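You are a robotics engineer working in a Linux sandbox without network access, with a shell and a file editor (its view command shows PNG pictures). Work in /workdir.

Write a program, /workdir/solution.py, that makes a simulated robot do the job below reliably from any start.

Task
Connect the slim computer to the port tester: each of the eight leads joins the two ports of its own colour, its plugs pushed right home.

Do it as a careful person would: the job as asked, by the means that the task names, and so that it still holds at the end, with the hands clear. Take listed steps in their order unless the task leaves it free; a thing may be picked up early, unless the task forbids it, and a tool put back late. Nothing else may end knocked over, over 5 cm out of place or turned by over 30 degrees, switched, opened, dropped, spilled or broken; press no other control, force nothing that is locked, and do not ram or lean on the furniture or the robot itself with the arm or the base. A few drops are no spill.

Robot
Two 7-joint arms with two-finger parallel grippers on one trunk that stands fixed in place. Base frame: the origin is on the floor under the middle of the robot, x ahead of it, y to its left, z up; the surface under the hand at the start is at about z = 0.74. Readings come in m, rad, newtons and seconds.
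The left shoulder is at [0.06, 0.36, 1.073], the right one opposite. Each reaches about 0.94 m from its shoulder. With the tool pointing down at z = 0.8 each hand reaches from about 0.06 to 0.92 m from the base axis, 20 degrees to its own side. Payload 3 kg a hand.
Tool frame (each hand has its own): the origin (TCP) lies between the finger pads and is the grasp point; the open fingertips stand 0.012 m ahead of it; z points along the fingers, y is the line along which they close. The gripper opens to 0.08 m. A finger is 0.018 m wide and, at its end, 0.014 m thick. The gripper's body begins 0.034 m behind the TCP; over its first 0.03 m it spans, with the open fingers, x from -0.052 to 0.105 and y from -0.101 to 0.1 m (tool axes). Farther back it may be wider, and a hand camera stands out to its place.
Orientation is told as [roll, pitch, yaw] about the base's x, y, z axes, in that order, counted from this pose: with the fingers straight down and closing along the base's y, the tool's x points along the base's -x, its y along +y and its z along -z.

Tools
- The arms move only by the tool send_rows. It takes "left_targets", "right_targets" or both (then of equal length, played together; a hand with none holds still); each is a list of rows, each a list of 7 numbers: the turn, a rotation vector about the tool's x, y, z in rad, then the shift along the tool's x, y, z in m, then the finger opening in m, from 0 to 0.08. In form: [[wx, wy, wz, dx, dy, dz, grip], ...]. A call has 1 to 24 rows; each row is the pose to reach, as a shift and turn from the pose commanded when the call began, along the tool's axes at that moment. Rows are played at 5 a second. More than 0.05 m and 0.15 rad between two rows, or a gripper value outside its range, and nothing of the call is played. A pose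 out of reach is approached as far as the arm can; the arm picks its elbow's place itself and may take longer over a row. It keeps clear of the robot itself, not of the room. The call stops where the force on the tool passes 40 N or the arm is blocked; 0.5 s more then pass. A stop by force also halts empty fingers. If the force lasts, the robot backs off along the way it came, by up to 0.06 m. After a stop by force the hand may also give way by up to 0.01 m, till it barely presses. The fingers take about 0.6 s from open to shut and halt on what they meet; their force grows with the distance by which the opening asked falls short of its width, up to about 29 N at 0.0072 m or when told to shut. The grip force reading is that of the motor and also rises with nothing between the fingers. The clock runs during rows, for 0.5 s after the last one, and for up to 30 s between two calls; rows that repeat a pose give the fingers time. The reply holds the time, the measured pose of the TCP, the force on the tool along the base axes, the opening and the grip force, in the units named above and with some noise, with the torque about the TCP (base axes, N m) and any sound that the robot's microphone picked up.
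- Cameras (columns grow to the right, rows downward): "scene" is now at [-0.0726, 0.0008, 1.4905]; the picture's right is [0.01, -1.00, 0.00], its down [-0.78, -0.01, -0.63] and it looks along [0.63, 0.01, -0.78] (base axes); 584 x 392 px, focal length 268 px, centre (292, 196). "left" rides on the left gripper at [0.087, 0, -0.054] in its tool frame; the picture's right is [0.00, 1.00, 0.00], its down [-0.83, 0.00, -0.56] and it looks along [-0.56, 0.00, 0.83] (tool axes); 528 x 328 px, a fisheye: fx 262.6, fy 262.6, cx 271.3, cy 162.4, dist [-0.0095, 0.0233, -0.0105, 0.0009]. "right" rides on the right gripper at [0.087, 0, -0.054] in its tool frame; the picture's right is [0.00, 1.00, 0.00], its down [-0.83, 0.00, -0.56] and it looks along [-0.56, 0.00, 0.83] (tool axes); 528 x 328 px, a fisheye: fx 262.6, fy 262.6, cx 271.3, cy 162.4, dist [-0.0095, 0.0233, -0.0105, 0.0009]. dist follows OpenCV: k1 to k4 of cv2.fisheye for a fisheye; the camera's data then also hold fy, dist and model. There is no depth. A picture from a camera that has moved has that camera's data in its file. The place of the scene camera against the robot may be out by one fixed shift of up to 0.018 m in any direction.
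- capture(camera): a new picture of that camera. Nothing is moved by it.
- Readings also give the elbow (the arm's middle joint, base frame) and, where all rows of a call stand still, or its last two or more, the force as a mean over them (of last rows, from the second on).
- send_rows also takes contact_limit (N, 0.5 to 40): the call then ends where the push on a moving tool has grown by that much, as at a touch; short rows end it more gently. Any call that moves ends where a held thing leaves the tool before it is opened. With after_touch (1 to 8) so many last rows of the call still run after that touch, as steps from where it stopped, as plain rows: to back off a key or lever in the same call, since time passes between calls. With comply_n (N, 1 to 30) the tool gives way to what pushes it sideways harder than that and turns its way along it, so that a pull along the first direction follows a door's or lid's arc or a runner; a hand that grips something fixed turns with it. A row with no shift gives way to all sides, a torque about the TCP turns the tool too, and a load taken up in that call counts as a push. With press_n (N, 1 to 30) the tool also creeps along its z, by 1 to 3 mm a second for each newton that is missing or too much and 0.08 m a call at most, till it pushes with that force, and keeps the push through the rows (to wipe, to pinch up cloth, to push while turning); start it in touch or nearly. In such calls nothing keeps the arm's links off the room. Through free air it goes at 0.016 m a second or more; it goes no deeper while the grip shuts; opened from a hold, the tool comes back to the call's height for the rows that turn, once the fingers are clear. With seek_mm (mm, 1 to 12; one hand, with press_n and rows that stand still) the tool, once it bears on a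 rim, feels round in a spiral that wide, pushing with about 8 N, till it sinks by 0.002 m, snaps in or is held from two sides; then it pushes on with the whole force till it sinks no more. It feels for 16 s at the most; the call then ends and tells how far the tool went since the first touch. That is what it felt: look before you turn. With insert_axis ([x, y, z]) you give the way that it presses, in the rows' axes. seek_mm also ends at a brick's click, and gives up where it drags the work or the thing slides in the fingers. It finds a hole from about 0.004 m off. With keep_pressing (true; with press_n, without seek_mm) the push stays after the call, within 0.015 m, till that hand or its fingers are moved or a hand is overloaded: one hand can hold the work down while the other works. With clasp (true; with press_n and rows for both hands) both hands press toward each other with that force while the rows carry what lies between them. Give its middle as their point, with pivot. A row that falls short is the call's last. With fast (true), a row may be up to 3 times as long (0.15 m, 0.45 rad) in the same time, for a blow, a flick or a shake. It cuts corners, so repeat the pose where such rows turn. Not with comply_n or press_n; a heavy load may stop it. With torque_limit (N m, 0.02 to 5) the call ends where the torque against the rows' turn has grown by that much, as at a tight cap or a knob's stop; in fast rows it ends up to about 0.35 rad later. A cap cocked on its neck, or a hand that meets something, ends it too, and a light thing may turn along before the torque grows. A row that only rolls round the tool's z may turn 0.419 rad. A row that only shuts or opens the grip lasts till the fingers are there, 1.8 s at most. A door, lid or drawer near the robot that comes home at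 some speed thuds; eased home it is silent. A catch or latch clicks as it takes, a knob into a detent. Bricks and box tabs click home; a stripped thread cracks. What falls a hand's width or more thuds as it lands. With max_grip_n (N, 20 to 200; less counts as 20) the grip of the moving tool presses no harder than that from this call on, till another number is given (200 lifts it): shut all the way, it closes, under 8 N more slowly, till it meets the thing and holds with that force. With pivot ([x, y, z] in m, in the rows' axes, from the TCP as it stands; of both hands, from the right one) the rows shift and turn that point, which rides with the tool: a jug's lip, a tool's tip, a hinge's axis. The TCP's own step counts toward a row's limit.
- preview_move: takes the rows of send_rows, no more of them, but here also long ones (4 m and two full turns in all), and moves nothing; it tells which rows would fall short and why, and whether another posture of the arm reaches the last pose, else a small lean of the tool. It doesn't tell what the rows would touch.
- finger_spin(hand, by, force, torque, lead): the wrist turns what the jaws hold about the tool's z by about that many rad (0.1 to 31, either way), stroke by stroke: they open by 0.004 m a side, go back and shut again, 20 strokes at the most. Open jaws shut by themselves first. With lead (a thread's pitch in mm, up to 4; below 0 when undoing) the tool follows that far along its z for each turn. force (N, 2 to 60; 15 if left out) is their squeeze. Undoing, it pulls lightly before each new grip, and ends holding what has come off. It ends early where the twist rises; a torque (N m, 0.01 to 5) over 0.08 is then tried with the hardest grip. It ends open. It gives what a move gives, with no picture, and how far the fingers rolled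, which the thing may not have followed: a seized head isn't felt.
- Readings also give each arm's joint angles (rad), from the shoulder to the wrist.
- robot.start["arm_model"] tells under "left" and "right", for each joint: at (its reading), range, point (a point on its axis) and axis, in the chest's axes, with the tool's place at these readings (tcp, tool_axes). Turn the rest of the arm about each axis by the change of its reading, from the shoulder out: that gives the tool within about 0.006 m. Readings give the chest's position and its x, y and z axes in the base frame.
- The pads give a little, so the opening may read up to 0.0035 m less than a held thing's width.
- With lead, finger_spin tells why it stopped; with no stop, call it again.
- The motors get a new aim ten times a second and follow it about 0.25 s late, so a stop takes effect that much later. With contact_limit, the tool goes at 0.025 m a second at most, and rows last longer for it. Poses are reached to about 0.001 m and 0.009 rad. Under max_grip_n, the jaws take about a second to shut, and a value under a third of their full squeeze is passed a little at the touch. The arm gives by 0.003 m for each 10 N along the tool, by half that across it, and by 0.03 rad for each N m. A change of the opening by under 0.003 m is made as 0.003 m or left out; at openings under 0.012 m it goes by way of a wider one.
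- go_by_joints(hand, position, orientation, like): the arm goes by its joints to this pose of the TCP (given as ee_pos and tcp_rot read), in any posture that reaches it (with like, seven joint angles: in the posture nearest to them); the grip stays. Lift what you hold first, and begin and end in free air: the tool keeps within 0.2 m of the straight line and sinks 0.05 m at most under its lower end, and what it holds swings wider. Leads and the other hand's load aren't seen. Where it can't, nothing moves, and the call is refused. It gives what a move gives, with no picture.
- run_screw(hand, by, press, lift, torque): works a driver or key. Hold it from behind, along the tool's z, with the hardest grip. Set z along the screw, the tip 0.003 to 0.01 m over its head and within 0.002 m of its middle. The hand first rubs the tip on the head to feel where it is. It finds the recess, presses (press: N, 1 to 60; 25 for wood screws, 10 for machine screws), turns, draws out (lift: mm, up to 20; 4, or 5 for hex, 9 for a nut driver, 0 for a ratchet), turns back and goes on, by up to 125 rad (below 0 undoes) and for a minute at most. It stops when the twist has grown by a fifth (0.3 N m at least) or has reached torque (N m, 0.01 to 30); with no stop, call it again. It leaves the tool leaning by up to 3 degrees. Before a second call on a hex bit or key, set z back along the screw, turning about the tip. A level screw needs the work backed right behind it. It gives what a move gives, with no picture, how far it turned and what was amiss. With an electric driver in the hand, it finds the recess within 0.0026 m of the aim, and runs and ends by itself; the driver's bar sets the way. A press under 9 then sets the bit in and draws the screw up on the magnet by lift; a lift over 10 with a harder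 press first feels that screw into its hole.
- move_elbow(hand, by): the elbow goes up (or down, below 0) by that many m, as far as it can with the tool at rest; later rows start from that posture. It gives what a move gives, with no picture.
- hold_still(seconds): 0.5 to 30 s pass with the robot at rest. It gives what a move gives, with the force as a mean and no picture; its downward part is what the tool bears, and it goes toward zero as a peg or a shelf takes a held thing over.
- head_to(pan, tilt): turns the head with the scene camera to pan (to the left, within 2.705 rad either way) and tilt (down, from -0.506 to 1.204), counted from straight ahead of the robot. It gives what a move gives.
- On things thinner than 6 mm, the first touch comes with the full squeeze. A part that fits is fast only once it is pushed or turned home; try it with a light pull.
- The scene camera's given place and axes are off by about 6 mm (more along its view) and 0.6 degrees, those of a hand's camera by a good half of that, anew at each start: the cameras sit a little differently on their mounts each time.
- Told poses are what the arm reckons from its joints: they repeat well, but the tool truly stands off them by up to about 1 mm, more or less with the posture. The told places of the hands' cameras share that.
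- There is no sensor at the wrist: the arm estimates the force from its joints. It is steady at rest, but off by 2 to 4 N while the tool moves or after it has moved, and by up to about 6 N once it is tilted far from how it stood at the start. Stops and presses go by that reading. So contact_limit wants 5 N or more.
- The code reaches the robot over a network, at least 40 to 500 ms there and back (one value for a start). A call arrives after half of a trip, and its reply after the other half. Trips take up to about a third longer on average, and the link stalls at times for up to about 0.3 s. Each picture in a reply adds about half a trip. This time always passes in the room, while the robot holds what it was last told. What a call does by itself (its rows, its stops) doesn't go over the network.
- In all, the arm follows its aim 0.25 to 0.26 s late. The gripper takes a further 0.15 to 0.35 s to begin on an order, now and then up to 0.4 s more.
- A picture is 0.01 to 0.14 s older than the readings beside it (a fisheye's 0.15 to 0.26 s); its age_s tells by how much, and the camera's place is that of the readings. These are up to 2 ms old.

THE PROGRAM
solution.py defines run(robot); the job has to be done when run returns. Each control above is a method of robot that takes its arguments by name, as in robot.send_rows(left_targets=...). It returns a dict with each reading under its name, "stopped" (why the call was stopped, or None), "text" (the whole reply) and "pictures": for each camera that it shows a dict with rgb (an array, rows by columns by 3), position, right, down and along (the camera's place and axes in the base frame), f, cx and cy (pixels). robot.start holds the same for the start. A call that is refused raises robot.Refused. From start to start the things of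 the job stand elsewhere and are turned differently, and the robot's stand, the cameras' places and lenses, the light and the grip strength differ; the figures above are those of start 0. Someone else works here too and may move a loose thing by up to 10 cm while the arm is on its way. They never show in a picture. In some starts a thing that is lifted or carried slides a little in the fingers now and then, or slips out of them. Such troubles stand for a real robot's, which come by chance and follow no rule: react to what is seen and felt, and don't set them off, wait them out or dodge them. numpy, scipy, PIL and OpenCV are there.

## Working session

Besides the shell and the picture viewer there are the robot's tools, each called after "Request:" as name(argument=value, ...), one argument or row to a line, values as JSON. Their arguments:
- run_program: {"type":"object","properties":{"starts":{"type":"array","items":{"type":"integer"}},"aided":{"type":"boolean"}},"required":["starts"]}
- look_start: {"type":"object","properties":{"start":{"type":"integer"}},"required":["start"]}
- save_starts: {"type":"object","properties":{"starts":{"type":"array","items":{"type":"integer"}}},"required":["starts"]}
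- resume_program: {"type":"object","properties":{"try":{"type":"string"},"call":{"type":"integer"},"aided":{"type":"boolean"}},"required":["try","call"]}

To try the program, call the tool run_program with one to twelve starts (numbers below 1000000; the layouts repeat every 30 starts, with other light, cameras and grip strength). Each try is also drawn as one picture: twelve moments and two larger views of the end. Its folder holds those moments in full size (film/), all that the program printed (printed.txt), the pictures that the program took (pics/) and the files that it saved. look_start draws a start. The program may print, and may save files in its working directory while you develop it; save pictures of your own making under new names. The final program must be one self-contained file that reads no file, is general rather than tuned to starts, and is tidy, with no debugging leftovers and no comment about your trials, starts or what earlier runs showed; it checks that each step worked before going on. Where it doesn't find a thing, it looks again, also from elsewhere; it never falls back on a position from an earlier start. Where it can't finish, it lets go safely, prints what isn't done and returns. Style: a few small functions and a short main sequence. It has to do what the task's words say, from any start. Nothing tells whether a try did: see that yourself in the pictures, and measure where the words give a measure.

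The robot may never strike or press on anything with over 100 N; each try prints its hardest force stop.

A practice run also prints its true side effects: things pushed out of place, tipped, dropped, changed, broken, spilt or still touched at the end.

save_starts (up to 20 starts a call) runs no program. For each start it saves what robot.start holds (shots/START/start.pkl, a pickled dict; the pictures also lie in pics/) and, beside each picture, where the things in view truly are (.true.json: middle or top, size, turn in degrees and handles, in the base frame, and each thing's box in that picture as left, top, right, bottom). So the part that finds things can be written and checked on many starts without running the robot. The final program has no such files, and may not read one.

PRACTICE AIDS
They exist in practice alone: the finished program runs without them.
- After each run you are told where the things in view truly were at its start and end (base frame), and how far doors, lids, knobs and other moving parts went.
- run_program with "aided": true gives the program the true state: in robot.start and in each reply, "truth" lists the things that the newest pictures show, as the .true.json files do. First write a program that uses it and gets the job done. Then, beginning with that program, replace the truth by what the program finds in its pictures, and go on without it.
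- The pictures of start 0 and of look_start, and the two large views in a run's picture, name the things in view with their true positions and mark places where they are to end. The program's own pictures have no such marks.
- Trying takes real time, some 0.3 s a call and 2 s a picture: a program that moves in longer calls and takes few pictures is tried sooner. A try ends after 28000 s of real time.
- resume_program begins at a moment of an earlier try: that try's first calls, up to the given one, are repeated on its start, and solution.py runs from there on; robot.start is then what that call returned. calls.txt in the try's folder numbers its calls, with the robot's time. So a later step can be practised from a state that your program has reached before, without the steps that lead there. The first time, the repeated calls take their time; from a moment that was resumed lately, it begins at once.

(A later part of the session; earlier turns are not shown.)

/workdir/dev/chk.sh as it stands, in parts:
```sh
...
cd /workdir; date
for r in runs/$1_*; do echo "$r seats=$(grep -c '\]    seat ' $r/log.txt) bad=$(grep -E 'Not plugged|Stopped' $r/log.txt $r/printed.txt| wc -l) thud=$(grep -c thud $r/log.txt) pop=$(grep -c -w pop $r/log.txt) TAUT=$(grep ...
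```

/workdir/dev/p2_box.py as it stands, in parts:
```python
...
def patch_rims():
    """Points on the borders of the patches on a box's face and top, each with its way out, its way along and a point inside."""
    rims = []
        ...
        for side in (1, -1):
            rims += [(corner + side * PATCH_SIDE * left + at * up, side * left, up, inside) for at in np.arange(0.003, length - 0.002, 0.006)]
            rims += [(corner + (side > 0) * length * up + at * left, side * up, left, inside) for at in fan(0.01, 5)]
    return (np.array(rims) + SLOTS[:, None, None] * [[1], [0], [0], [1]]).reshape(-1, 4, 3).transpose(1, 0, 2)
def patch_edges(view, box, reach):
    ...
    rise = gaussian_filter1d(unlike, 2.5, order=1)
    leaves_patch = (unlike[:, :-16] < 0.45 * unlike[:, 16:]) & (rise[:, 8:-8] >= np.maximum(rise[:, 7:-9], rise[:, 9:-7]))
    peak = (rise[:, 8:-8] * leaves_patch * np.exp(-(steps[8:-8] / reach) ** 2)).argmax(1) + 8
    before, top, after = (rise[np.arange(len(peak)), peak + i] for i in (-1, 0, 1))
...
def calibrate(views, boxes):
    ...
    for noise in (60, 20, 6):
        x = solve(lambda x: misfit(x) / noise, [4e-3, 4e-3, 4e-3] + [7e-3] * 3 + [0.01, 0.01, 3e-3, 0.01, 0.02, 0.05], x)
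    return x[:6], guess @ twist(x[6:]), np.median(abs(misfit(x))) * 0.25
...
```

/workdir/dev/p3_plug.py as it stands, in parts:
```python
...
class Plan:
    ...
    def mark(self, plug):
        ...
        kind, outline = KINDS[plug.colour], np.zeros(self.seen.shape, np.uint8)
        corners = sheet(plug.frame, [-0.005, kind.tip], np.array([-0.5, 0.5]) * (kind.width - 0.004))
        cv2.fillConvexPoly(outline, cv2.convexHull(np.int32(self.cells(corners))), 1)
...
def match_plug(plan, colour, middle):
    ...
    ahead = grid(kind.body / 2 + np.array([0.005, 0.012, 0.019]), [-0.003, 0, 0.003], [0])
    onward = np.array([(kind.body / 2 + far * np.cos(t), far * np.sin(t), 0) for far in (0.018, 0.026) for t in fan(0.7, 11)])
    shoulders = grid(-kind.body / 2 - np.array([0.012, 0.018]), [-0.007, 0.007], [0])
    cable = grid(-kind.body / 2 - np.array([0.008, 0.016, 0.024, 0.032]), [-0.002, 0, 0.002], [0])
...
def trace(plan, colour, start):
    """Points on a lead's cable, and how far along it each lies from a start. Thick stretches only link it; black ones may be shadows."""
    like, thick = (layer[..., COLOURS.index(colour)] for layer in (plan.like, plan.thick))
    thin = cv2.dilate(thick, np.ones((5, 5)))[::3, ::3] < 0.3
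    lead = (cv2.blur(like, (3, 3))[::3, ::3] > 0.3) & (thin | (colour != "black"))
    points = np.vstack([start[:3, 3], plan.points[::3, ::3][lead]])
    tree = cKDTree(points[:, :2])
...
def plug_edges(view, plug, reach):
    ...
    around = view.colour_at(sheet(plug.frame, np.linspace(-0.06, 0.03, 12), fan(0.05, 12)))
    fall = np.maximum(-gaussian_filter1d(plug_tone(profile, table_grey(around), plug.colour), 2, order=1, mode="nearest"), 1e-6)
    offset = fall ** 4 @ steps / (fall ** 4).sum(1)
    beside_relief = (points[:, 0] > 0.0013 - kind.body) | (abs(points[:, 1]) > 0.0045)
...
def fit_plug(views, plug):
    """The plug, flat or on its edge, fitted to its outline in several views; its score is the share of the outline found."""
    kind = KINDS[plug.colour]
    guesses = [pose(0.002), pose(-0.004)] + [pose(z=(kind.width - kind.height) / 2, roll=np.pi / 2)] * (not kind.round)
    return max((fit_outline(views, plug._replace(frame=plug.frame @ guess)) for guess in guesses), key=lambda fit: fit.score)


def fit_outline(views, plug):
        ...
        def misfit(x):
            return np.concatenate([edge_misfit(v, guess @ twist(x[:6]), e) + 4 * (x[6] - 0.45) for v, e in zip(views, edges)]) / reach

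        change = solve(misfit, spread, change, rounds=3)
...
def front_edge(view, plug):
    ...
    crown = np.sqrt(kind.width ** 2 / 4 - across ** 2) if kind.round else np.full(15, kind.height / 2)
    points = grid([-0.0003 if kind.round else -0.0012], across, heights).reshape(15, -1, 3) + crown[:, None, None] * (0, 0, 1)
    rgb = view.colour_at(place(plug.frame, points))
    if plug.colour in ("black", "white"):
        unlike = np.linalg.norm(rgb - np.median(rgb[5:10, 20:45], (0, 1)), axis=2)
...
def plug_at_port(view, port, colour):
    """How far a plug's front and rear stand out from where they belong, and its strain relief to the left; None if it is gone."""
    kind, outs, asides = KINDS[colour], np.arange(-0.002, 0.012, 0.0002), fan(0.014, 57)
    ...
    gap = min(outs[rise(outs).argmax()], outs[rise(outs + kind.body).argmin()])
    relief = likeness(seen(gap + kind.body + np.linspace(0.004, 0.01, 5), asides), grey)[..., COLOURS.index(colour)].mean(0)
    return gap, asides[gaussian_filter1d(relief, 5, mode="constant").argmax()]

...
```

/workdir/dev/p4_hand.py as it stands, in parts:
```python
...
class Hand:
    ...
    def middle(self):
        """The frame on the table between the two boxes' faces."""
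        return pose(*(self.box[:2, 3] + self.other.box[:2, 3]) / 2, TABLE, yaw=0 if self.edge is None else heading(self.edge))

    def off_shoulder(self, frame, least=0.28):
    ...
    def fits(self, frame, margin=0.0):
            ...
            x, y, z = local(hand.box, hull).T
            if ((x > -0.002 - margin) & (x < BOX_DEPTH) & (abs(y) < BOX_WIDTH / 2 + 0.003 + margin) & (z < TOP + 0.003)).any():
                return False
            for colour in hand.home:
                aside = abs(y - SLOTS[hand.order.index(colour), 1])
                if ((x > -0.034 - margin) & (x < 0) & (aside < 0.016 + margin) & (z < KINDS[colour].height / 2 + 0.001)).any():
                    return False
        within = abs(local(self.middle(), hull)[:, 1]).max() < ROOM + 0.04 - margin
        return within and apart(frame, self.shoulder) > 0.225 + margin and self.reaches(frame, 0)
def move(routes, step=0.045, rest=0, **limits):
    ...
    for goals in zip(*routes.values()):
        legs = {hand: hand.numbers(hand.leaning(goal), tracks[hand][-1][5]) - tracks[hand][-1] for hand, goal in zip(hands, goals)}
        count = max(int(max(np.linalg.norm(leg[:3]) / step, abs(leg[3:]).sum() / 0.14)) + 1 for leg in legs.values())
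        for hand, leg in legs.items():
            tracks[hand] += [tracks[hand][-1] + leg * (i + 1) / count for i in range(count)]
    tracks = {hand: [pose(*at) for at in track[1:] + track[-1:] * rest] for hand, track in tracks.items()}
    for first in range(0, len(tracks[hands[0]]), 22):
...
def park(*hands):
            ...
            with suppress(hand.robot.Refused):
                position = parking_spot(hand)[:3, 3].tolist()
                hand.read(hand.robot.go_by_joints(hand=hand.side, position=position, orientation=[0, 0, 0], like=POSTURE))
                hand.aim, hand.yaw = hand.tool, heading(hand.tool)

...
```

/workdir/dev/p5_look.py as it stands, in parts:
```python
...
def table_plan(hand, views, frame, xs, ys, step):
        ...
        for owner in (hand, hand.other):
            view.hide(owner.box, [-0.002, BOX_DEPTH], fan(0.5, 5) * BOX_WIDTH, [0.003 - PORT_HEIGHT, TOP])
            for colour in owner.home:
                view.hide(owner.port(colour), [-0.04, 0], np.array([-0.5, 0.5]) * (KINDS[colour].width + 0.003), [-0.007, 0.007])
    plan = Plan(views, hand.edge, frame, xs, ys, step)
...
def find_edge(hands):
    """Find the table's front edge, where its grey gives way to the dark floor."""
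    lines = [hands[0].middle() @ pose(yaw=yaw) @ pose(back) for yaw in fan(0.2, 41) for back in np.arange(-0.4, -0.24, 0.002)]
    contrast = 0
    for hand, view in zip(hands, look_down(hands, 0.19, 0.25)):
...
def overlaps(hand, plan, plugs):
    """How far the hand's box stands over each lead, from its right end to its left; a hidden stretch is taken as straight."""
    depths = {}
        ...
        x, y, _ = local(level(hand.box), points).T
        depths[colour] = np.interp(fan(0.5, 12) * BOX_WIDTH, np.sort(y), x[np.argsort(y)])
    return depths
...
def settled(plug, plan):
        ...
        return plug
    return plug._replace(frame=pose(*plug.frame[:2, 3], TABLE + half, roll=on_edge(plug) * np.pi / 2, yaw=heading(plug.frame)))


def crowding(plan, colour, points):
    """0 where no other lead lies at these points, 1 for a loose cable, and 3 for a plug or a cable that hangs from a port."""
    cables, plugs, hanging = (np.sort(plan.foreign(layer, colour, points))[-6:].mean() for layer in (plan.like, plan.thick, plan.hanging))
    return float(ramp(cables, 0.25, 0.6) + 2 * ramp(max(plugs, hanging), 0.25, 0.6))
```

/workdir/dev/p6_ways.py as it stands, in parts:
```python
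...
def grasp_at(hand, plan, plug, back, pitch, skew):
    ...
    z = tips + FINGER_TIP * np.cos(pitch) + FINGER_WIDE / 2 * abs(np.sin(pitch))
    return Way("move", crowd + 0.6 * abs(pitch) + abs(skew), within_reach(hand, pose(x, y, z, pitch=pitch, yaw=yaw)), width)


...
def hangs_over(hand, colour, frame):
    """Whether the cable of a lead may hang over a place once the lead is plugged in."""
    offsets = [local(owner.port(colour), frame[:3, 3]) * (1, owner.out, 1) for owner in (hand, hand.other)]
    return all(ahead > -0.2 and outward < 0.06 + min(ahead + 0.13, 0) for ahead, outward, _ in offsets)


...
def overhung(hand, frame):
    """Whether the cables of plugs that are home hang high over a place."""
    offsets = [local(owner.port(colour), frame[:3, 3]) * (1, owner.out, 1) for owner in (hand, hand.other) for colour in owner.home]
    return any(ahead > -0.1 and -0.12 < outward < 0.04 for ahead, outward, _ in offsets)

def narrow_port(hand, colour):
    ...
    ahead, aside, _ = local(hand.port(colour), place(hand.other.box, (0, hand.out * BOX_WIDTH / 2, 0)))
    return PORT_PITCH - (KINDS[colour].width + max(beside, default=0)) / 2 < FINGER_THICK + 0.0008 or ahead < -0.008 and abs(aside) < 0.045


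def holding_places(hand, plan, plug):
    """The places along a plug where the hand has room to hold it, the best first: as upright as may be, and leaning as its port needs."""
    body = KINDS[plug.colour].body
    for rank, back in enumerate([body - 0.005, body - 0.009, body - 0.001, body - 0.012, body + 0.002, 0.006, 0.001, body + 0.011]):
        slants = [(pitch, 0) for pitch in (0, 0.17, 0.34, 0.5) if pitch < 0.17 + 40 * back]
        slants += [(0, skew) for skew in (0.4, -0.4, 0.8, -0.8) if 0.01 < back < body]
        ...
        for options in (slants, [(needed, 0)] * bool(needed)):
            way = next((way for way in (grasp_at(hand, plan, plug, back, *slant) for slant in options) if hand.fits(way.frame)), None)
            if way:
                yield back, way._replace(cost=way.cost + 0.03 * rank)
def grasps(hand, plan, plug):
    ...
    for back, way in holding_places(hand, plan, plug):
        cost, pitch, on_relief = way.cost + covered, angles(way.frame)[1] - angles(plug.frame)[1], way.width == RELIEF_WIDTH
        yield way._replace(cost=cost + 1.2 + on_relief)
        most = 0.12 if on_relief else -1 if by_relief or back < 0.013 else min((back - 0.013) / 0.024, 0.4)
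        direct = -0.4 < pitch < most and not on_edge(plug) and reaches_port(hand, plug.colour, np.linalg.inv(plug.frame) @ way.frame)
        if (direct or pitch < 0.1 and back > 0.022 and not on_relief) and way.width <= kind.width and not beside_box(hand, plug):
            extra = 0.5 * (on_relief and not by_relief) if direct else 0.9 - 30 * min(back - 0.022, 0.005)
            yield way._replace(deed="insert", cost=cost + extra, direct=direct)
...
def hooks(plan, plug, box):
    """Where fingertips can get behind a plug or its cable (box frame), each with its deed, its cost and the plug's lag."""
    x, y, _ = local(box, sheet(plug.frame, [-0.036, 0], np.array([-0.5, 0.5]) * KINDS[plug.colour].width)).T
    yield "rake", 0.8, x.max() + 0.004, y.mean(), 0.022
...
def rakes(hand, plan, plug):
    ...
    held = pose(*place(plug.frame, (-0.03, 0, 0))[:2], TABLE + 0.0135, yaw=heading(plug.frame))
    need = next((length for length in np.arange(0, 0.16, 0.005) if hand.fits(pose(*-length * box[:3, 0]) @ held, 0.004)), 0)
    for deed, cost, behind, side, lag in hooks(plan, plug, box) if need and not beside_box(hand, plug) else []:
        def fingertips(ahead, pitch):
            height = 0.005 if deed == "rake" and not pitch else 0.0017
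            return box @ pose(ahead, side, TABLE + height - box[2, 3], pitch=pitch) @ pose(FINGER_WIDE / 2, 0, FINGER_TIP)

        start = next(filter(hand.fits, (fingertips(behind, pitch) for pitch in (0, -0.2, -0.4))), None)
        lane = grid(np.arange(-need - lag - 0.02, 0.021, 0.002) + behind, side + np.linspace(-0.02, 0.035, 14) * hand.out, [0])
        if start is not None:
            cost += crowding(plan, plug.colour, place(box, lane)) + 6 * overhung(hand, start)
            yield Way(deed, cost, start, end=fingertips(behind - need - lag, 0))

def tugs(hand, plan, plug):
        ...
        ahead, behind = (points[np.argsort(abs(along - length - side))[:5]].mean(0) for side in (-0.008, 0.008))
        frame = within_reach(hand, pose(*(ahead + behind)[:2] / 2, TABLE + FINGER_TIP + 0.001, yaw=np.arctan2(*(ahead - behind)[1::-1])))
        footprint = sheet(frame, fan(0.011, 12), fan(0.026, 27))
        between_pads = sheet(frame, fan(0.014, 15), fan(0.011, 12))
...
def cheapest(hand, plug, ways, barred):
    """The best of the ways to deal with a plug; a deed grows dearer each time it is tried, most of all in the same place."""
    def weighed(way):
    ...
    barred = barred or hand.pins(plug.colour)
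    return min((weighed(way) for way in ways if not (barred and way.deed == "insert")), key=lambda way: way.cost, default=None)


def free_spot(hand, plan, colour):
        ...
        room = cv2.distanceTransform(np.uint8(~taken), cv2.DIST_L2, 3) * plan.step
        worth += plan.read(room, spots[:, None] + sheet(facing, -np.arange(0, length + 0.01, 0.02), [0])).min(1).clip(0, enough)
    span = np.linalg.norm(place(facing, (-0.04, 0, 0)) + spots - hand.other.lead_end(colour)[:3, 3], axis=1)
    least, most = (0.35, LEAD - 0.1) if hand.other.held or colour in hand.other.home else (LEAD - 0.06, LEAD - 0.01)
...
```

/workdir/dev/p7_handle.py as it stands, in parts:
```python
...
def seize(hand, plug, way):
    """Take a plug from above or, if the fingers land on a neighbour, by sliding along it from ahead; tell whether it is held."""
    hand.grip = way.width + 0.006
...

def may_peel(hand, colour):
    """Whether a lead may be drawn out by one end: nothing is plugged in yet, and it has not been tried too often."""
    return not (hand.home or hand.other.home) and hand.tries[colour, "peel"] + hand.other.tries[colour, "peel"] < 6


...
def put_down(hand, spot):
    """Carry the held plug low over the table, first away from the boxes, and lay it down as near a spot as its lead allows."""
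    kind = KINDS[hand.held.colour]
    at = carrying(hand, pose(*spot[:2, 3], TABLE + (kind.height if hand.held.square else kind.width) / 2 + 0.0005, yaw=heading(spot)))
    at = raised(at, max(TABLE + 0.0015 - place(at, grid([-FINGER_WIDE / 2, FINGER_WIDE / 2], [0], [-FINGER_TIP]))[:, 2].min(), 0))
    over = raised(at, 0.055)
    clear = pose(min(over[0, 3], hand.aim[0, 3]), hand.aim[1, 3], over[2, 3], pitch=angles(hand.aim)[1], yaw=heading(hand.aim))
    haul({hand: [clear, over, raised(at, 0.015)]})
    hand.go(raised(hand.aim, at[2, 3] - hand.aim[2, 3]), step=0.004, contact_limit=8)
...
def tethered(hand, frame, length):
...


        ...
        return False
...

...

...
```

```bash
cd /workdir; python3 - <<'E'
import sys; sys.path.insert(0,'/workdir/dev'); from ed import *
sub('p2_box.py',
'"""Points on the borders of the patches on a box\'s face and top, each with its way out, its way along and a point inside."""',
'"""Points on the borders of the patches on a box\'s face and top, each with its ways out and along, and a point inside."""'.replace("on a box's face and top","on a box"),
'''            rims += [(corner + side * PATCH_SIDE * left + at * up, side * left, up, inside) for at in np.arange(0.003, length - 0.002, 0.006)]
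''','''            heights = np.arange(0.003, length - 0.002, 0.006)
            rims += [(corner + side * PATCH_SIDE * left + at * up, side * left, up, inside) for at in heights]
''',
'''    leaves_patch = (unlike[:, :-16] < 0.45 * unlike[:, 16:]) & (rise[:, 8:-8] >= np.maximum(rise[:, 7:-9], rise[:, 9:-7]))
''','''    steepest = rise[:, 8:-8] >= np.maximum(rise[:, 7:-9], rise[:, 9:-7])
    leaves_patch = steepest & (unlike[:, :-16] < 0.45 * unlike[:, 16:])
''',
'[4e-3, 4e-3, 4e-3] + [7e-3] * 3','[4e-3] * 3 + [7e-3] * 3')
sub('p3_plug.py',
'''np.array([-0.5, 0.5]) * (kind.width - 0.004))''','''fan(kind.width / 2 - 0.002, 2))''',
'''    onward = np.array([(kind.body / 2 + far * np.cos(t), far * np.sin(t), 0) for far in (0.018, 0.026) for t in fan(0.7, 11)])
''','''    onward = np.array([(kind.body / 2 + r * np.cos(t), r * np.sin(t), 0) for r in (0.018, 0.026) for t in fan(0.7, 11)])
''',
'''    """Points on a lead's cable, and how far along it each lies from a start. Thick stretches only link it; black ones may be shadows."""
''','''    """Points on a lead's cable, and how far along it each lies from a start.

    Thick stretches only link the thin ones; black ones do not even that, as they may be shadows.
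    """
''',
'''    fall = np.maximum(-gaussian_filter1d(plug_tone(profile, table_grey(around), plug.colour), 2, order=1, mode="nearest"), 1e-6)
''','''    tone = plug_tone(profile, table_grey(around), plug.colour)
    fall = np.maximum(-gaussian_filter1d(tone, 2, order=1, mode="nearest"), 1e-6)
''',
'"""The plug, flat or on its edge, fitted to its outline in several views; its score is the share of the outline found."""',
'"""The plug, flat or on its edge, fitted to its outline in several views; its score is the share of it found."""',
'''    return max((fit_outline(views, plug._replace(frame=plug.frame @ guess)) for guess in guesses), key=lambda fit: fit.score)
''','''    fits = [fit_outline(views, plug._replace(frame=plug.frame @ guess)) for guess in guesses]
    return max(fits, key=lambda fit: fit.score)
''',
'''            return np.concatenate([edge_misfit(v, guess @ twist(x[:6]), e) + 4 * (x[6] - 0.45) for v, e in zip(views, edges)]) / reach
''','''            frame, blur = guess @ twist(x[:6]), 4 * (x[6] - 0.45)
            return np.concatenate([edge_misfit(view, frame, seen) + blur for view, seen in zip(views, edges)]) / reach
''',
'''    points = grid([-0.0003 if kind.round else -0.0012], across, heights).reshape(15, -1, 3) + crown[:, None, None] * (0, 0, 1)
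    rgb = view.colour_at(place(plug.frame, points))
''','''    points = grid([-0.0003 if kind.round else -0.0012], across, heights).reshape(15, -1, 3)
    rgb = view.colour_at(place(plug.frame, points + crown[:, None, None] * (0, 0, 1)))
''',
'"""How far a plug\'s front and rear stand out from where they belong, and its strain relief to the left; None if it is gone."""',
'"""How far a plug stands out of its port, and its strain relief to the left; None if it is gone."""',
'''    relief = likeness(seen(gap + kind.body + np.linspace(0.004, 0.01, 5), asides), grey)[..., COLOURS.index(colour)].mean(0)
''','''    behind = seen(gap + kind.body + np.linspace(0.004, 0.01, 5), asides)
    relief = likeness(behind, grey)[..., COLOURS.index(colour)].mean(0)
''')
sub('p4_hand.py',
'''        return pose(*(self.box[:2, 3] + self.other.box[:2, 3]) / 2, TABLE, yaw=0 if self.edge is None else heading(self.edge))
''','''        yaw = 0 if self.edge is None else heading(self.edge)
        return pose(*(self.box[:2, 3] + self.other.box[:2, 3]) / 2, TABLE, yaw=yaw)
''',
'''            if ((x > -0.002 - margin) & (x < BOX_DEPTH) & (abs(y) < BOX_WIDTH / 2 + 0.003 + margin) & (z < TOP + 0.003)).any():
                return False
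            for colour in hand.home:
                aside = abs(y - SLOTS[hand.order.index(colour), 1])
                if ((x > -0.034 - margin) & (x < 0) & (aside < 0.016 + margin) & (z < KINDS[colour].height / 2 + 0.001)).any():
                    return False
''','''            over_box = (x > -0.002 - margin) & (x < BOX_DEPTH) & (abs(y) < BOX_WIDTH / 2 + 0.003 + margin)
            if (z[over_box] < TOP + 0.003).any():
                return False
            for colour in hand.home:
                aside = abs(y - SLOTS[hand.order.index(colour), 1])
                over_plug = (x > -0.034 - margin) & (x < 0) & (aside < 0.016 + margin)
                if (z[over_plug] < KINDS[colour].height / 2 + 0.001).any():
                    return False
''',
'''        legs = {hand: hand.numbers(hand.leaning(goal), tracks[hand][-1][5]) - tracks[hand][-1] for hand, goal in zip(hands, goals)}
''','''        last = {hand: track[-1] for hand, track in tracks.items()}
        legs = {hand: hand.numbers(hand.leaning(goal), last[hand][5]) - last[hand] for hand, goal in zip(hands, goals)}
''',
'''            tracks[hand] += [tracks[hand][-1] + leg * (i + 1) / count for i in range(count)]
''','''            tracks[hand] += [last[hand] + leg * (i + 1) / count for i in range(count)]
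''',
'''                position = parking_spot(hand)[:3, 3].tolist()
                hand.read(hand.robot.go_by_joints(hand=hand.side, position=position, orientation=[0, 0, 0], like=POSTURE))
''','''                spot = parking_spot(hand)[:3, 3].tolist()
                hand.read(hand.robot.go_by_joints(hand=hand.side, position=spot, orientation=[0, 0, 0], like=POSTURE))
''')
sub('p5_look.py',
'fan(0.5, 5) * BOX_WIDTH','fan(BOX_WIDTH / 2, 5)',
'fan(0.5, 12) * BOX_WIDTH','fan(BOX_WIDTH / 2, 12)',
'np.array([-0.5, 0.5]) * (KINDS[colour].width + 0.003)','fan(KINDS[colour].width / 2 + 0.0015, 2)',
'''    lines = [hands[0].middle() @ pose(yaw=yaw) @ pose(back) for yaw in fan(0.2, 41) for back in np.arange(-0.4, -0.24, 0.002)]
''','''    middle = hands[0].middle()
    lines = [middle @ pose(yaw=yaw) @ pose(back) for yaw in fan(0.2, 41) for back in np.arange(-0.4, -0.24, 0.002)]
''',
'"""How far the hand\'s box stands over each lead, from its right end to its left; a hidden stretch is taken as straight."""',
'"""How far the hand\'s box stands over each lead, from right to left; a hidden stretch is taken as straight."""',
'''    return plug._replace(frame=pose(*plug.frame[:2, 3], TABLE + half, roll=on_edge(plug) * np.pi / 2, yaw=heading(plug.frame)))
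''','''    frame = pose(*plug.frame[:2, 3], TABLE + half, roll=on_edge(plug) * np.pi / 2, yaw=heading(plug.frame))
    return plug._replace(frame=frame)
''',
'"""0 where no other lead lies at these points, 1 for a loose cable, and 3 for a plug or a cable that hangs from a port."""',
'"""What other leads lie at these points: 0 for none, 1 for a loose cable, 3 for a plug or a hanging cable."""',
'''    cables, plugs, hanging = (np.sort(plan.foreign(layer, colour, points))[-6:].mean() for layer in (plan.like, plan.thick, plan.hanging))
''','''    layers = plan.like, plan.thick, plan.hanging
    cables, plugs, hanging = (np.sort(plan.foreign(layer, colour, points))[-6:].mean() for layer in layers)
''')
sub('p6_ways.py',
'''    return Way("move", crowd + 0.6 * abs(pitch) + abs(skew), within_reach(hand, pose(x, y, z, pitch=pitch, yaw=yaw)), width)
''','''    frame = within_reach(hand, pose(x, y, z, pitch=pitch, yaw=yaw))
    return Way("move", crowd + 0.6 * abs(pitch) + abs(skew), frame, width)
''',
'''    offsets = [local(owner.port(colour), frame[:3, 3]) * (1, owner.out, 1) for owner in (hand, hand.other) for colour in owner.home]
''','''    offsets = [local(owner.port(colour), frame[:3, 3]) * (1, owner.out, 1)
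               for owner in (hand, hand.other) for colour in owner.home]
''',
'''    return PORT_PITCH - (KINDS[colour].width + max(beside, default=0)) / 2 < FINGER_THICK + 0.0008 or ahead < -0.008 and abs(aside) < 0.045
''','''    room = PORT_PITCH - (KINDS[colour].width + max(beside, default=0)) / 2
    return room < FINGER_THICK + 0.0008 or ahead < -0.008 and abs(aside) < 0.045
''',
'"""The places along a plug where the hand has room to hold it, the best first: as upright as may be, and leaning as its port needs."""',
'"""Where along a plug the hand has room to hold it: as upright as may be, and leaning as its port needs."""',
'''    for rank, back in enumerate([body - 0.005, body - 0.009, body - 0.001, body - 0.012, body + 0.002, 0.006, 0.001, body + 0.011]):
''','''    best_first = [body - 0.005, body - 0.009, body - 0.001, body - 0.012, body + 0.002, 0.006, 0.001, body + 0.011]
    for rank, back in enumerate(best_first):
''',
'''            way = next((way for way in (grasp_at(hand, plan, plug, back, *slant) for slant in options) if hand.fits(way.frame)), None)
''','''            ways = (grasp_at(hand, plan, plug, back, *slant) for slant in options)
            way = next((way for way in ways if hand.fits(way.frame)), None)
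''',
'''        cost, pitch, on_relief = way.cost + covered, angles(way.frame)[1] - angles(plug.frame)[1], way.width == RELIEF_WIDTH
''','''        cost, on_relief = way.cost + covered, way.width == RELIEF_WIDTH
        pitch, grasp = angles(way.frame)[1] - angles(plug.frame)[1], np.linalg.inv(plug.frame) @ way.frame
''',
'''reaches_port(hand, plug.colour, np.linalg.inv(plug.frame) @ way.frame)
        if (direct or pitch < 0.1 and back > 0.022 and not on_relief) and way.width <= kind.width and not beside_box(hand, plug):
''','''reaches_port(hand, plug.colour, grasp)
        nose_free = pitch < 0.1 and back > 0.022 and not on_relief
        if (direct or nose_free) and way.width <= kind.width and not beside_box(hand, plug):
''',
'"""Where fingertips can get behind a plug or its cable (box frame), each with its deed, its cost and the plug\'s lag."""',
'"""Where fingertips can get behind a plug or its cable (box frame), with the deed, its cost and the plug\'s lag."""',
'np.array([-0.5, 0.5]) * KINDS[plug.colour].width','fan(KINDS[plug.colour].width / 2, 2)',
'''    need = next((length for length in np.arange(0, 0.16, 0.005) if hand.fits(pose(*-length * box[:3, 0]) @ held, 0.004)), 0)
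''','''    need = next((far for far in np.arange(0, 0.16, 0.005) if hand.fits(pose(*-far * box[:3, 0]) @ held, 0.004)), 0)
''',
'''            height = 0.005 if deed == "rake" and not pitch else 0.0017
            return box @ pose(ahead, side, TABLE + height - box[2, 3], pitch=pitch) @ pose(FINGER_WIDE / 2, 0, FINGER_TIP)
''','''            height = TABLE + (0.005 if deed == "rake" and not pitch else 0.0017) - box[2, 3]
            return box @ pose(ahead, side, height, pitch=pitch) @ pose(FINGER_WIDE / 2, 0, FINGER_TIP)
''',
'''        lane = grid(np.arange(-need - lag - 0.02, 0.021, 0.002) + behind, side + np.linspace(-0.02, 0.035, 14) * hand.out, [0])
        if start is not None:
            cost += crowding(plan, plug.colour, place(box, lane)) + 6 * overhung(hand, start)
''','''        lane = np.arange(-need - lag - 0.02, 0.021, 0.002) + behind, side + np.linspace(-0.02, 0.035, 14) * hand.out
        if start is not None:
            cost += crowding(plan, plug.colour, sheet(box, *lane)) + 6 * overhung(hand, start)
''',
'''        frame = within_reach(hand, pose(*(ahead + behind)[:2] / 2, TABLE + FINGER_TIP + 0.001, yaw=np.arctan2(*(ahead - behind)[1::-1])))
''','''        yaw = np.arctan2(*(ahead - behind)[1::-1])
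        frame = within_reach(hand, pose(*(ahead + behind)[:2] / 2, TABLE + FINGER_TIP + 0.001, yaw=yaw))
''',
'"""The best of the ways to deal with a plug; a deed grows dearer each time it is tried, most of all in the same place."""',
'"""The best way to deal with a plug; a deed grows dearer each time it is tried, most of all in the same place."""',
'''    return min((weighed(way) for way in ways if not (barred and way.deed == "insert")), key=lambda way: way.cost, default=None)
''','''    allowed = [way for way in ways if not (barred and way.deed == "insert")]
    return min(map(weighed, allowed), key=lambda way: way.cost, default=None)
''',
'''        worth += plan.read(room, spots[:, None] + sheet(facing, -np.arange(0, length + 0.01, 0.02), [0])).min(1).clip(0, enough)
''','''        tail = sheet(facing, -np.arange(0, length + 0.01, 0.02), [0])
        worth += plan.read(room, spots[:, None] + tail).min(1).clip(0, enough)
''')
sub('p7_handle.py',
'"""Take a plug from above or, if the fingers land on a neighbour, by sliding along it from ahead; tell whether it is held."""',
'"""Take a plug from above or, if the fingers land on a neighbour, sliding in from ahead; tell whether it is held."""',
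'"""Carry the held plug low over the table, first away from the boxes, and lay it down as near a spot as its lead allows."""',
'"""Carry the held plug low, first away from the boxes, and lay it down as near a spot as its lead allows."""',
'''    at = carrying(hand, pose(*spot[:2, 3], TABLE + (kind.height if hand.held.square else kind.width) / 2 + 0.0005, yaw=heading(spot)))
    at = raised(at, max(TABLE + 0.0015 - place(at, grid([-FINGER_WIDE / 2, FINGER_WIDE / 2], [0], [-FINGER_TIP]))[:, 2].min(), 0))
    over = raised(at, 0.055)
    clear = pose(min(over[0, 3], hand.aim[0, 3]), hand.aim[1, 3], over[2, 3], pitch=angles(hand.aim)[1], yaw=heading(hand.aim))
''','''    height = kind.height if hand.held.square else kind.width
    at = carrying(hand, pose(*spot[:2, 3], TABLE + height / 2 + 0.0005, yaw=heading(spot)))
    fingertips = place(at, grid(fan(FINGER_WIDE / 2, 2), [0], [-FINGER_TIP]))
    at = raised(at, max(TABLE + 0.0015 - fingertips[:, 2].min(), 0))
    over = raised(at, 0.055)
    clear = pose(min(over[0, 3], hand.aim[0, 3]), hand.aim[1, 3], over[2, 3], 0, *angles(hand.aim)[1:])
''',
'''    offset = (frame - hand.other.lead_end(hand.lead))[:3, 3]
    return pose(*offset * min(length / np.linalg.norm(offset) - 1, 0)) @ frame if hand.lead in hand.other.home else frame
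''','''    if hand.lead not in hand.other.home:
        return frame
    offset = (frame - hand.other.lead_end(hand.lead))[:3, 3]
    return pose(*offset * min(length / np.linalg.norm(offset) - 1, 0)) @ frame
''',
'''    colour, depths = max(overlaps(hand, plan, plugs).items(), key=lambda lead: lead[1].max(), default=(None, np.full(2, -1)))
''','''    leads = overlaps(hand, plan, plugs).items()
    colour, depths = max(leads, key=lambda lead: lead[1].max(), default=(None, np.full(2, -1)))
''',
'''    if not hand.pinned or hand.tries[colour, "peel"] + hand.other.tries[colour, "peel"] or hand.tries["box"] >= 3 or length < 0.005:
''','''    if not hand.pinned or peels(hand, colour) or hand.tries["box"] >= 3 or length < 0.005:
''',
'''def may_peel(hand, colour):''','''def peels(hand, colour):
    return hand.tries[colour, "peel"] + hand.other.tries[colour, "peel"]


def may_peel(hand, colour):''',
'''    return not (hand.home or hand.other.home) and hand.tries[colour, "peel"] + hand.other.tries[colour, "peel"] < 6
''','''    return not (hand.home or hand.other.home) and peels(hand, colour) < 6
''',
'''    before, after = (touch @ pose(ahead, pitch=-0.5) @ pose(-FINGER_WIDE / 2, 0, FINGER_TIP) for ahead in (-0.01, length + 0.004))
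''','''    slanted = pose(pitch=-0.5) @ pose(-FINGER_WIDE / 2, 0, FINGER_TIP)
    before, after = (touch @ pose(ahead) @ slanted for ahead in (-0.01, length + 0.004))
''',
'"""The other hand takes the held plug by its nose, which squares it, turns it flat if it is on edge and gives it back."""',
'"""The other hand takes the held plug by its nose, which squares it, turns it flat if need be and gives it back."""',
'''            plug = Plug(colour, helper.tool @ np.linalg.inv(nose @ pose(yaw=turn)), 1)
            by_relief = narrow_port(hand, colour)
            back = kind.body + FINGER_WIDE / 2 + 0.002 if by_relief else max(kind.body - 0.005, overlap + FINGER_WIDE / 2 + 0.006)
            way = Way("insert", 0, plug.frame @ upright_grasp(hand, colour, back), RELIEF_WIDTH if by_relief else kind.width, direct=True)
            hand.reach(way.frame)
            note("regrip2", helper.width, turn, helper.joints)  # dbg
            hand.look()  # dbg
            shut_on(hand, plug, way)
''','''            note("regrip2", helper.width, turn, helper.joints)  # dbg
            take_back(hand, Plug(colour, helper.tool @ np.linalg.inv(nose @ pose(yaw=turn)), 1), overlap)
''',
'''def hand_over(hand):''','''def take_back(hand, plug, overlap):
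    """Grip a plug as its port needs, clear of the other hand's fingers, which reach so far along it."""
    kind = KINDS[plug.colour]
    back, width = max(kind.body - 0.005, overlap + FINGER_WIDE / 2 + 0.006), kind.width
    if narrow_port(hand, plug.colour):
        back, width = kind.body + FINGER_WIDE / 2 + 0.002, RELIEF_WIDTH
    way = Way("insert", 0, plug.frame @ upright_grasp(hand, plug.colour, back), width, direct=True)
    hand.reach(way.frame)
    hand.look()  # dbg
    shut_on(hand, plug, way)


def hand_over(hand):''',
'''    if haul({hand: [hand.above(0.12), level(offer)]}) and hand.go(offer, rest=2, contact_limit=hand.pull() + 6) and holds(hand):
''','''    offered = haul({hand: [hand.above(0.12), level(offer)]}) and hand.go(offer, rest=2, contact_limit=hand.pull() + 6)
    if offered and holds(hand):
''',
'''    waits = {hand: carrying(hand, hand.middle() @ pose(-0.13, hand.out * 0.22, 0.09, yaw=hand.out * 0.6)) for hand in hands}
    return haul({hand: [pose(*0.2 * (wait - hand.aim)[:2, 3]) @ hand.above(0.09), wait] for hand, wait in waits.items()})
''','''    def route(hand):
        wait = carrying(hand, hand.middle() @ pose(-0.13, hand.out * 0.22, 0.09, yaw=hand.out * 0.6))
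        return [pose(*0.2 * (wait - hand.aim)[:2, 3]) @ hand.above(0.09), wait]

    return haul({hand: route(hand) for hand in hands})
''',
'''        if depth > 0.0035 or jams == 3 or force > (12 if latched or "snap" in hand.heard else 11 if depth < rim else 30):
''','''        enough = 12 if latched or "snap" in hand.heard else 11 if depth < rim else 30
        if depth > 0.0035 or jams == 3 or force > enough:
''',
'''            hand.go(*(pose(*hand.box[:3, 1:3] @ (np.cos(t), 1.5 * np.sin(t)) * 0.0012) @ hand.aim for t in np.arange(9) * np.pi / 4), hand.aim)
''','''            wiggle(hand)
''',
'''def push(hand, home''','''def wiggle(hand):
    """Take the hand once round a small oval along the box's face."""
    oval = [hand.box[:3, 1:3] @ (0.0012 * np.cos(t), 0.0018 * np.sin(t)) for t in np.arange(9) * np.pi / 4]
    hand.go(*(pose(*shift) @ hand.aim for shift in oval), hand.aim)


def push(hand, home''',
'''    way = Way("insert", 0, raised(plug.frame @ upright_grasp(hand, colour, KINDS[colour].body + 0.013), -0.001), RELIEF_WIDTH)
''','''    grasp = upright_grasp(hand, colour, KINDS[colour].body + 0.013)
    way = Way("insert", 0, raised(plug.frame @ grasp, -0.001), RELIEF_WIDTH)
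''')
sub('p8_main.py',
'"""A doubtful plug, unless the cable runs on well past it; else a plug at the place where the cable goes out of sight."""',
'"""A doubtful plug, unless the cable runs on well past it; else a plug where the cable goes out of sight."""',
'"""The loose plugs, each with the best way to get at it, if any; one that lies where loops will hang also with a way to move it."""',
'"""The loose plugs, each with its best way, if any; one that lies where loops will hang also with a way to move it."""'.replace("one that lies where","one where"),
'"""First a lead that is pinned or half in, then plugs near the boxes, then easy leads that won\'t hang over other plugs."""',
'"""First a lead that is pinned or half in, then plugs near the boxes, then easy leads that won\'t cover plugs."""',
'''    cost -= 4 * beside_box(hand, plug) + 1.2 * (ahead.max() > -0.145) + 4 * max(exposure(hand, end.plug.frame) for end in job)
''','''    cost -= 4 * beside_box(hand, plug) + 1.2 * (ahead.max() > -0.145)
    cost -= 4 * max(exposure(hand, end.plug.frame) for end in job)
''',
'''    others = [frame for owner in (hand, hand.other) for colour, frame in owner.lies.items() if colour not in {plug.colour, *owner.home}]
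''','''    others = [frame for owner in (hand, hand.other) for colour, frame in owner.lies.items()
              if colour not in {plug.colour, *owner.home}]
''',
'''            way = cheapest(hand, plug, [*grasps(hand, near, plug), *rakes(hand, plan, plug)], way.deed != "insert" or unsure)
''','''            ways = [*grasps(hand, near, plug), *rakes(hand, plan, plug)]
            way = cheapest(hand, plug, ways, way.deed != "insert" or unsure)
''',
'''    faults = [colour for colour, seat in seats.items() if not seat or colour in hand.proud and hand.tries[colour, "press"] < 3]
''','''    faults = [colour for colour, seat in seats.items()
              if seat is None or colour in hand.proud and hand.tries[colour, "press"] < 3]
''')
E
dev/final.sh; awk 'length($0)>120 {print NR": "length($0)": "$0}' solution.py; diff <(cat old/v14/final.py) solution.py | grep -c '^>'
```

```text
1582 solution.py
169
```

```bash
cd /workdir; cat > tmp/names.py <<'E'
import ast,builtins,symtable,sys,re
src=open('/workdir/solution.py').read()
top=symtable.symtable(src,'s','exec')
defined={s.get_name() for s in top.get_symbols() if s.is_assigned() or s.is_imported() or s.is_namespace()}
used=set()
def walk(t,path):
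    for s in t.get_symbols():
        n=s.get_name()
        if s.is_referenced() and (s.is_global() or t is top):
            used.add(n)
            if n not in defined and not hasattr(builtins,n): print('UNDEFINED',n,path)
        if t.get_type()=='function' and s.is_local() and not s.is_referenced() and n not in('_','.0'):
            inner=lambda t:any(n in [x.get_name() for x in c.get_symbols() if x.is_free()] or inner(c) for c in t.get_children())
            if not inner(t): print('unused local',n,path)
        if t.get_type()=='function' and s.is_local() and n in defined: print('shadows',n,path)
    for c in t.get_children(): walk(c,path+'/'+c.get_name())
walk(top,'')
print('unused globals',defined-used)
tree=ast.parse(src)
for n in ast.walk(tree):
    if isinstance(n,ast.ClassDef):
        for f in n.body:
            if isinstance(f,ast.FunctionDef) and not f.name.startswith('__') and len(re.findall(r'\.'+f.name+r'\b',src))==0: print('unused method',f.name)
print(sorted([(f.end_lineno-f.lineno+1,f.name) for f in ast.walk(tree) if isinstance(f,ast.FunctionDef)])[-8:])
E
python3 tmp/names.py
cat > tmp/eq.py <<'E'
import sys
code=open('/workdir/tmp/offl.py').read().replace("open('/workdir/tmp/lib.py')","open(sys.argv[4])").replace("print('RSS0'","(0,'RSS0'").replace("print('RSS MB'","(0,'RSS MB'")
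exec(code)
for h in hands:
    for c in COLOURS[:3]: print(h.numbers(free_spot(h,plan,c)))
for j in jobs:
    for e in j: print(e.hand.numbers(e.way.frame), e.way.direct, e.way.end is not None and e.way.end[:3,3])
for p in plugs[:5]:
    f=fit_plug(views[:2],p); print(f.score.round(4),l.numbers(settled(f,plan).frame),np.round(front_edge(views[0],f),5))
    for h in hands: print([(w.deed,round(w.cost,4)) for w in [*grasps(h,plan,p),*rakes(h,plan,p),*tugs(h,plan,p)]])
print([plug_at_port(views[2],l.port(c),c) for c in COLOURS])
E
for k in "051_start294 104" "051_start289 146" "050_start271 45" "050_start275 237"; do python3 tmp/eq.py $k 4 old/v14/final.py > tmp/o1.txt 2>&1; python3 tmp/eq.py $k 4 solution.py > tmp/o2.txt 2>&1; echo "$k $(wc -l < tmp/o1.txt) diff: $(diff tmp/o1.txt tmp/o2.txt | wc -l)"; done; tail -2 tmp/o2.txt | cut -c1-300
```

```text
unused local left /patch_rims
unused local inside /patch_rims
unused local side /patch_rims
unused local ring /plug_corners
unused local views /fit_plug
unused local frame /fit_outline/misfit
unused local blur /fit_outline/misfit
unused local self /Hand/rows
unused local rest /move
unused local last /move
unused local leg /move
unused local first /move
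unused local reply /move
unused local hand /box_looks
unused local back /look_down
unused local aside /look_down
unused local middle /find_edge
unused local marks /find_edge
unused local plan /overlaps
unused local back /upright_grasp
unused local colour /hangs_over
unused local frame /hangs_over
unused local frame /overhung
unused local route /gather
unused globals {'run'}
[(18, 'study_box'), (19, 'front_edge'), (19, 'spot_box'), (20, 'patch_edges'), (20, 'push'), (23, 'plug_edges'), (24, 'take_up'), (28, 'match_plug')]
051_start294 104 49 diff: 0
051_start289 146 37 diff: 0
050_start271 45 47 diff: 0
050_start275 237 25 diff: 0
[('move', 4.2), ('insert', 3.0), ('move', 4.23), ('insert', 3.03), ('move', 4.26), ('insert', 3.06), ('move', 4.29), ('insert', 3.09), ('move', 4.32), ('insert', 3.12), ('move', 4.35), ('move', 4.38), ('move', 5.512), ('rake', 9.8), ('rake', 10.0), ('comb', 11.12)]
[(0.0014000000000000015, -0.0014999999999999996), None, (0.0016000000000000016, 0.0014999999999999996), (0.00020000000000000096, 0.0005000000000000004), (0.0010000000000000013, 0.0025000000000000005), (0.007400000000000004, 0.003000000000000001), (-0.002, 0.0025000000000000005), (0.00780000000000000
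```

```bash
cd /workdir; mkdir -p old/v15; cp dev/p[0-9]_*.py old/v15/; sed -i 's/Not plugged/Not plugged/' dev/chk.sh; dev/mk.sh e7
```

```text
(no output)
```

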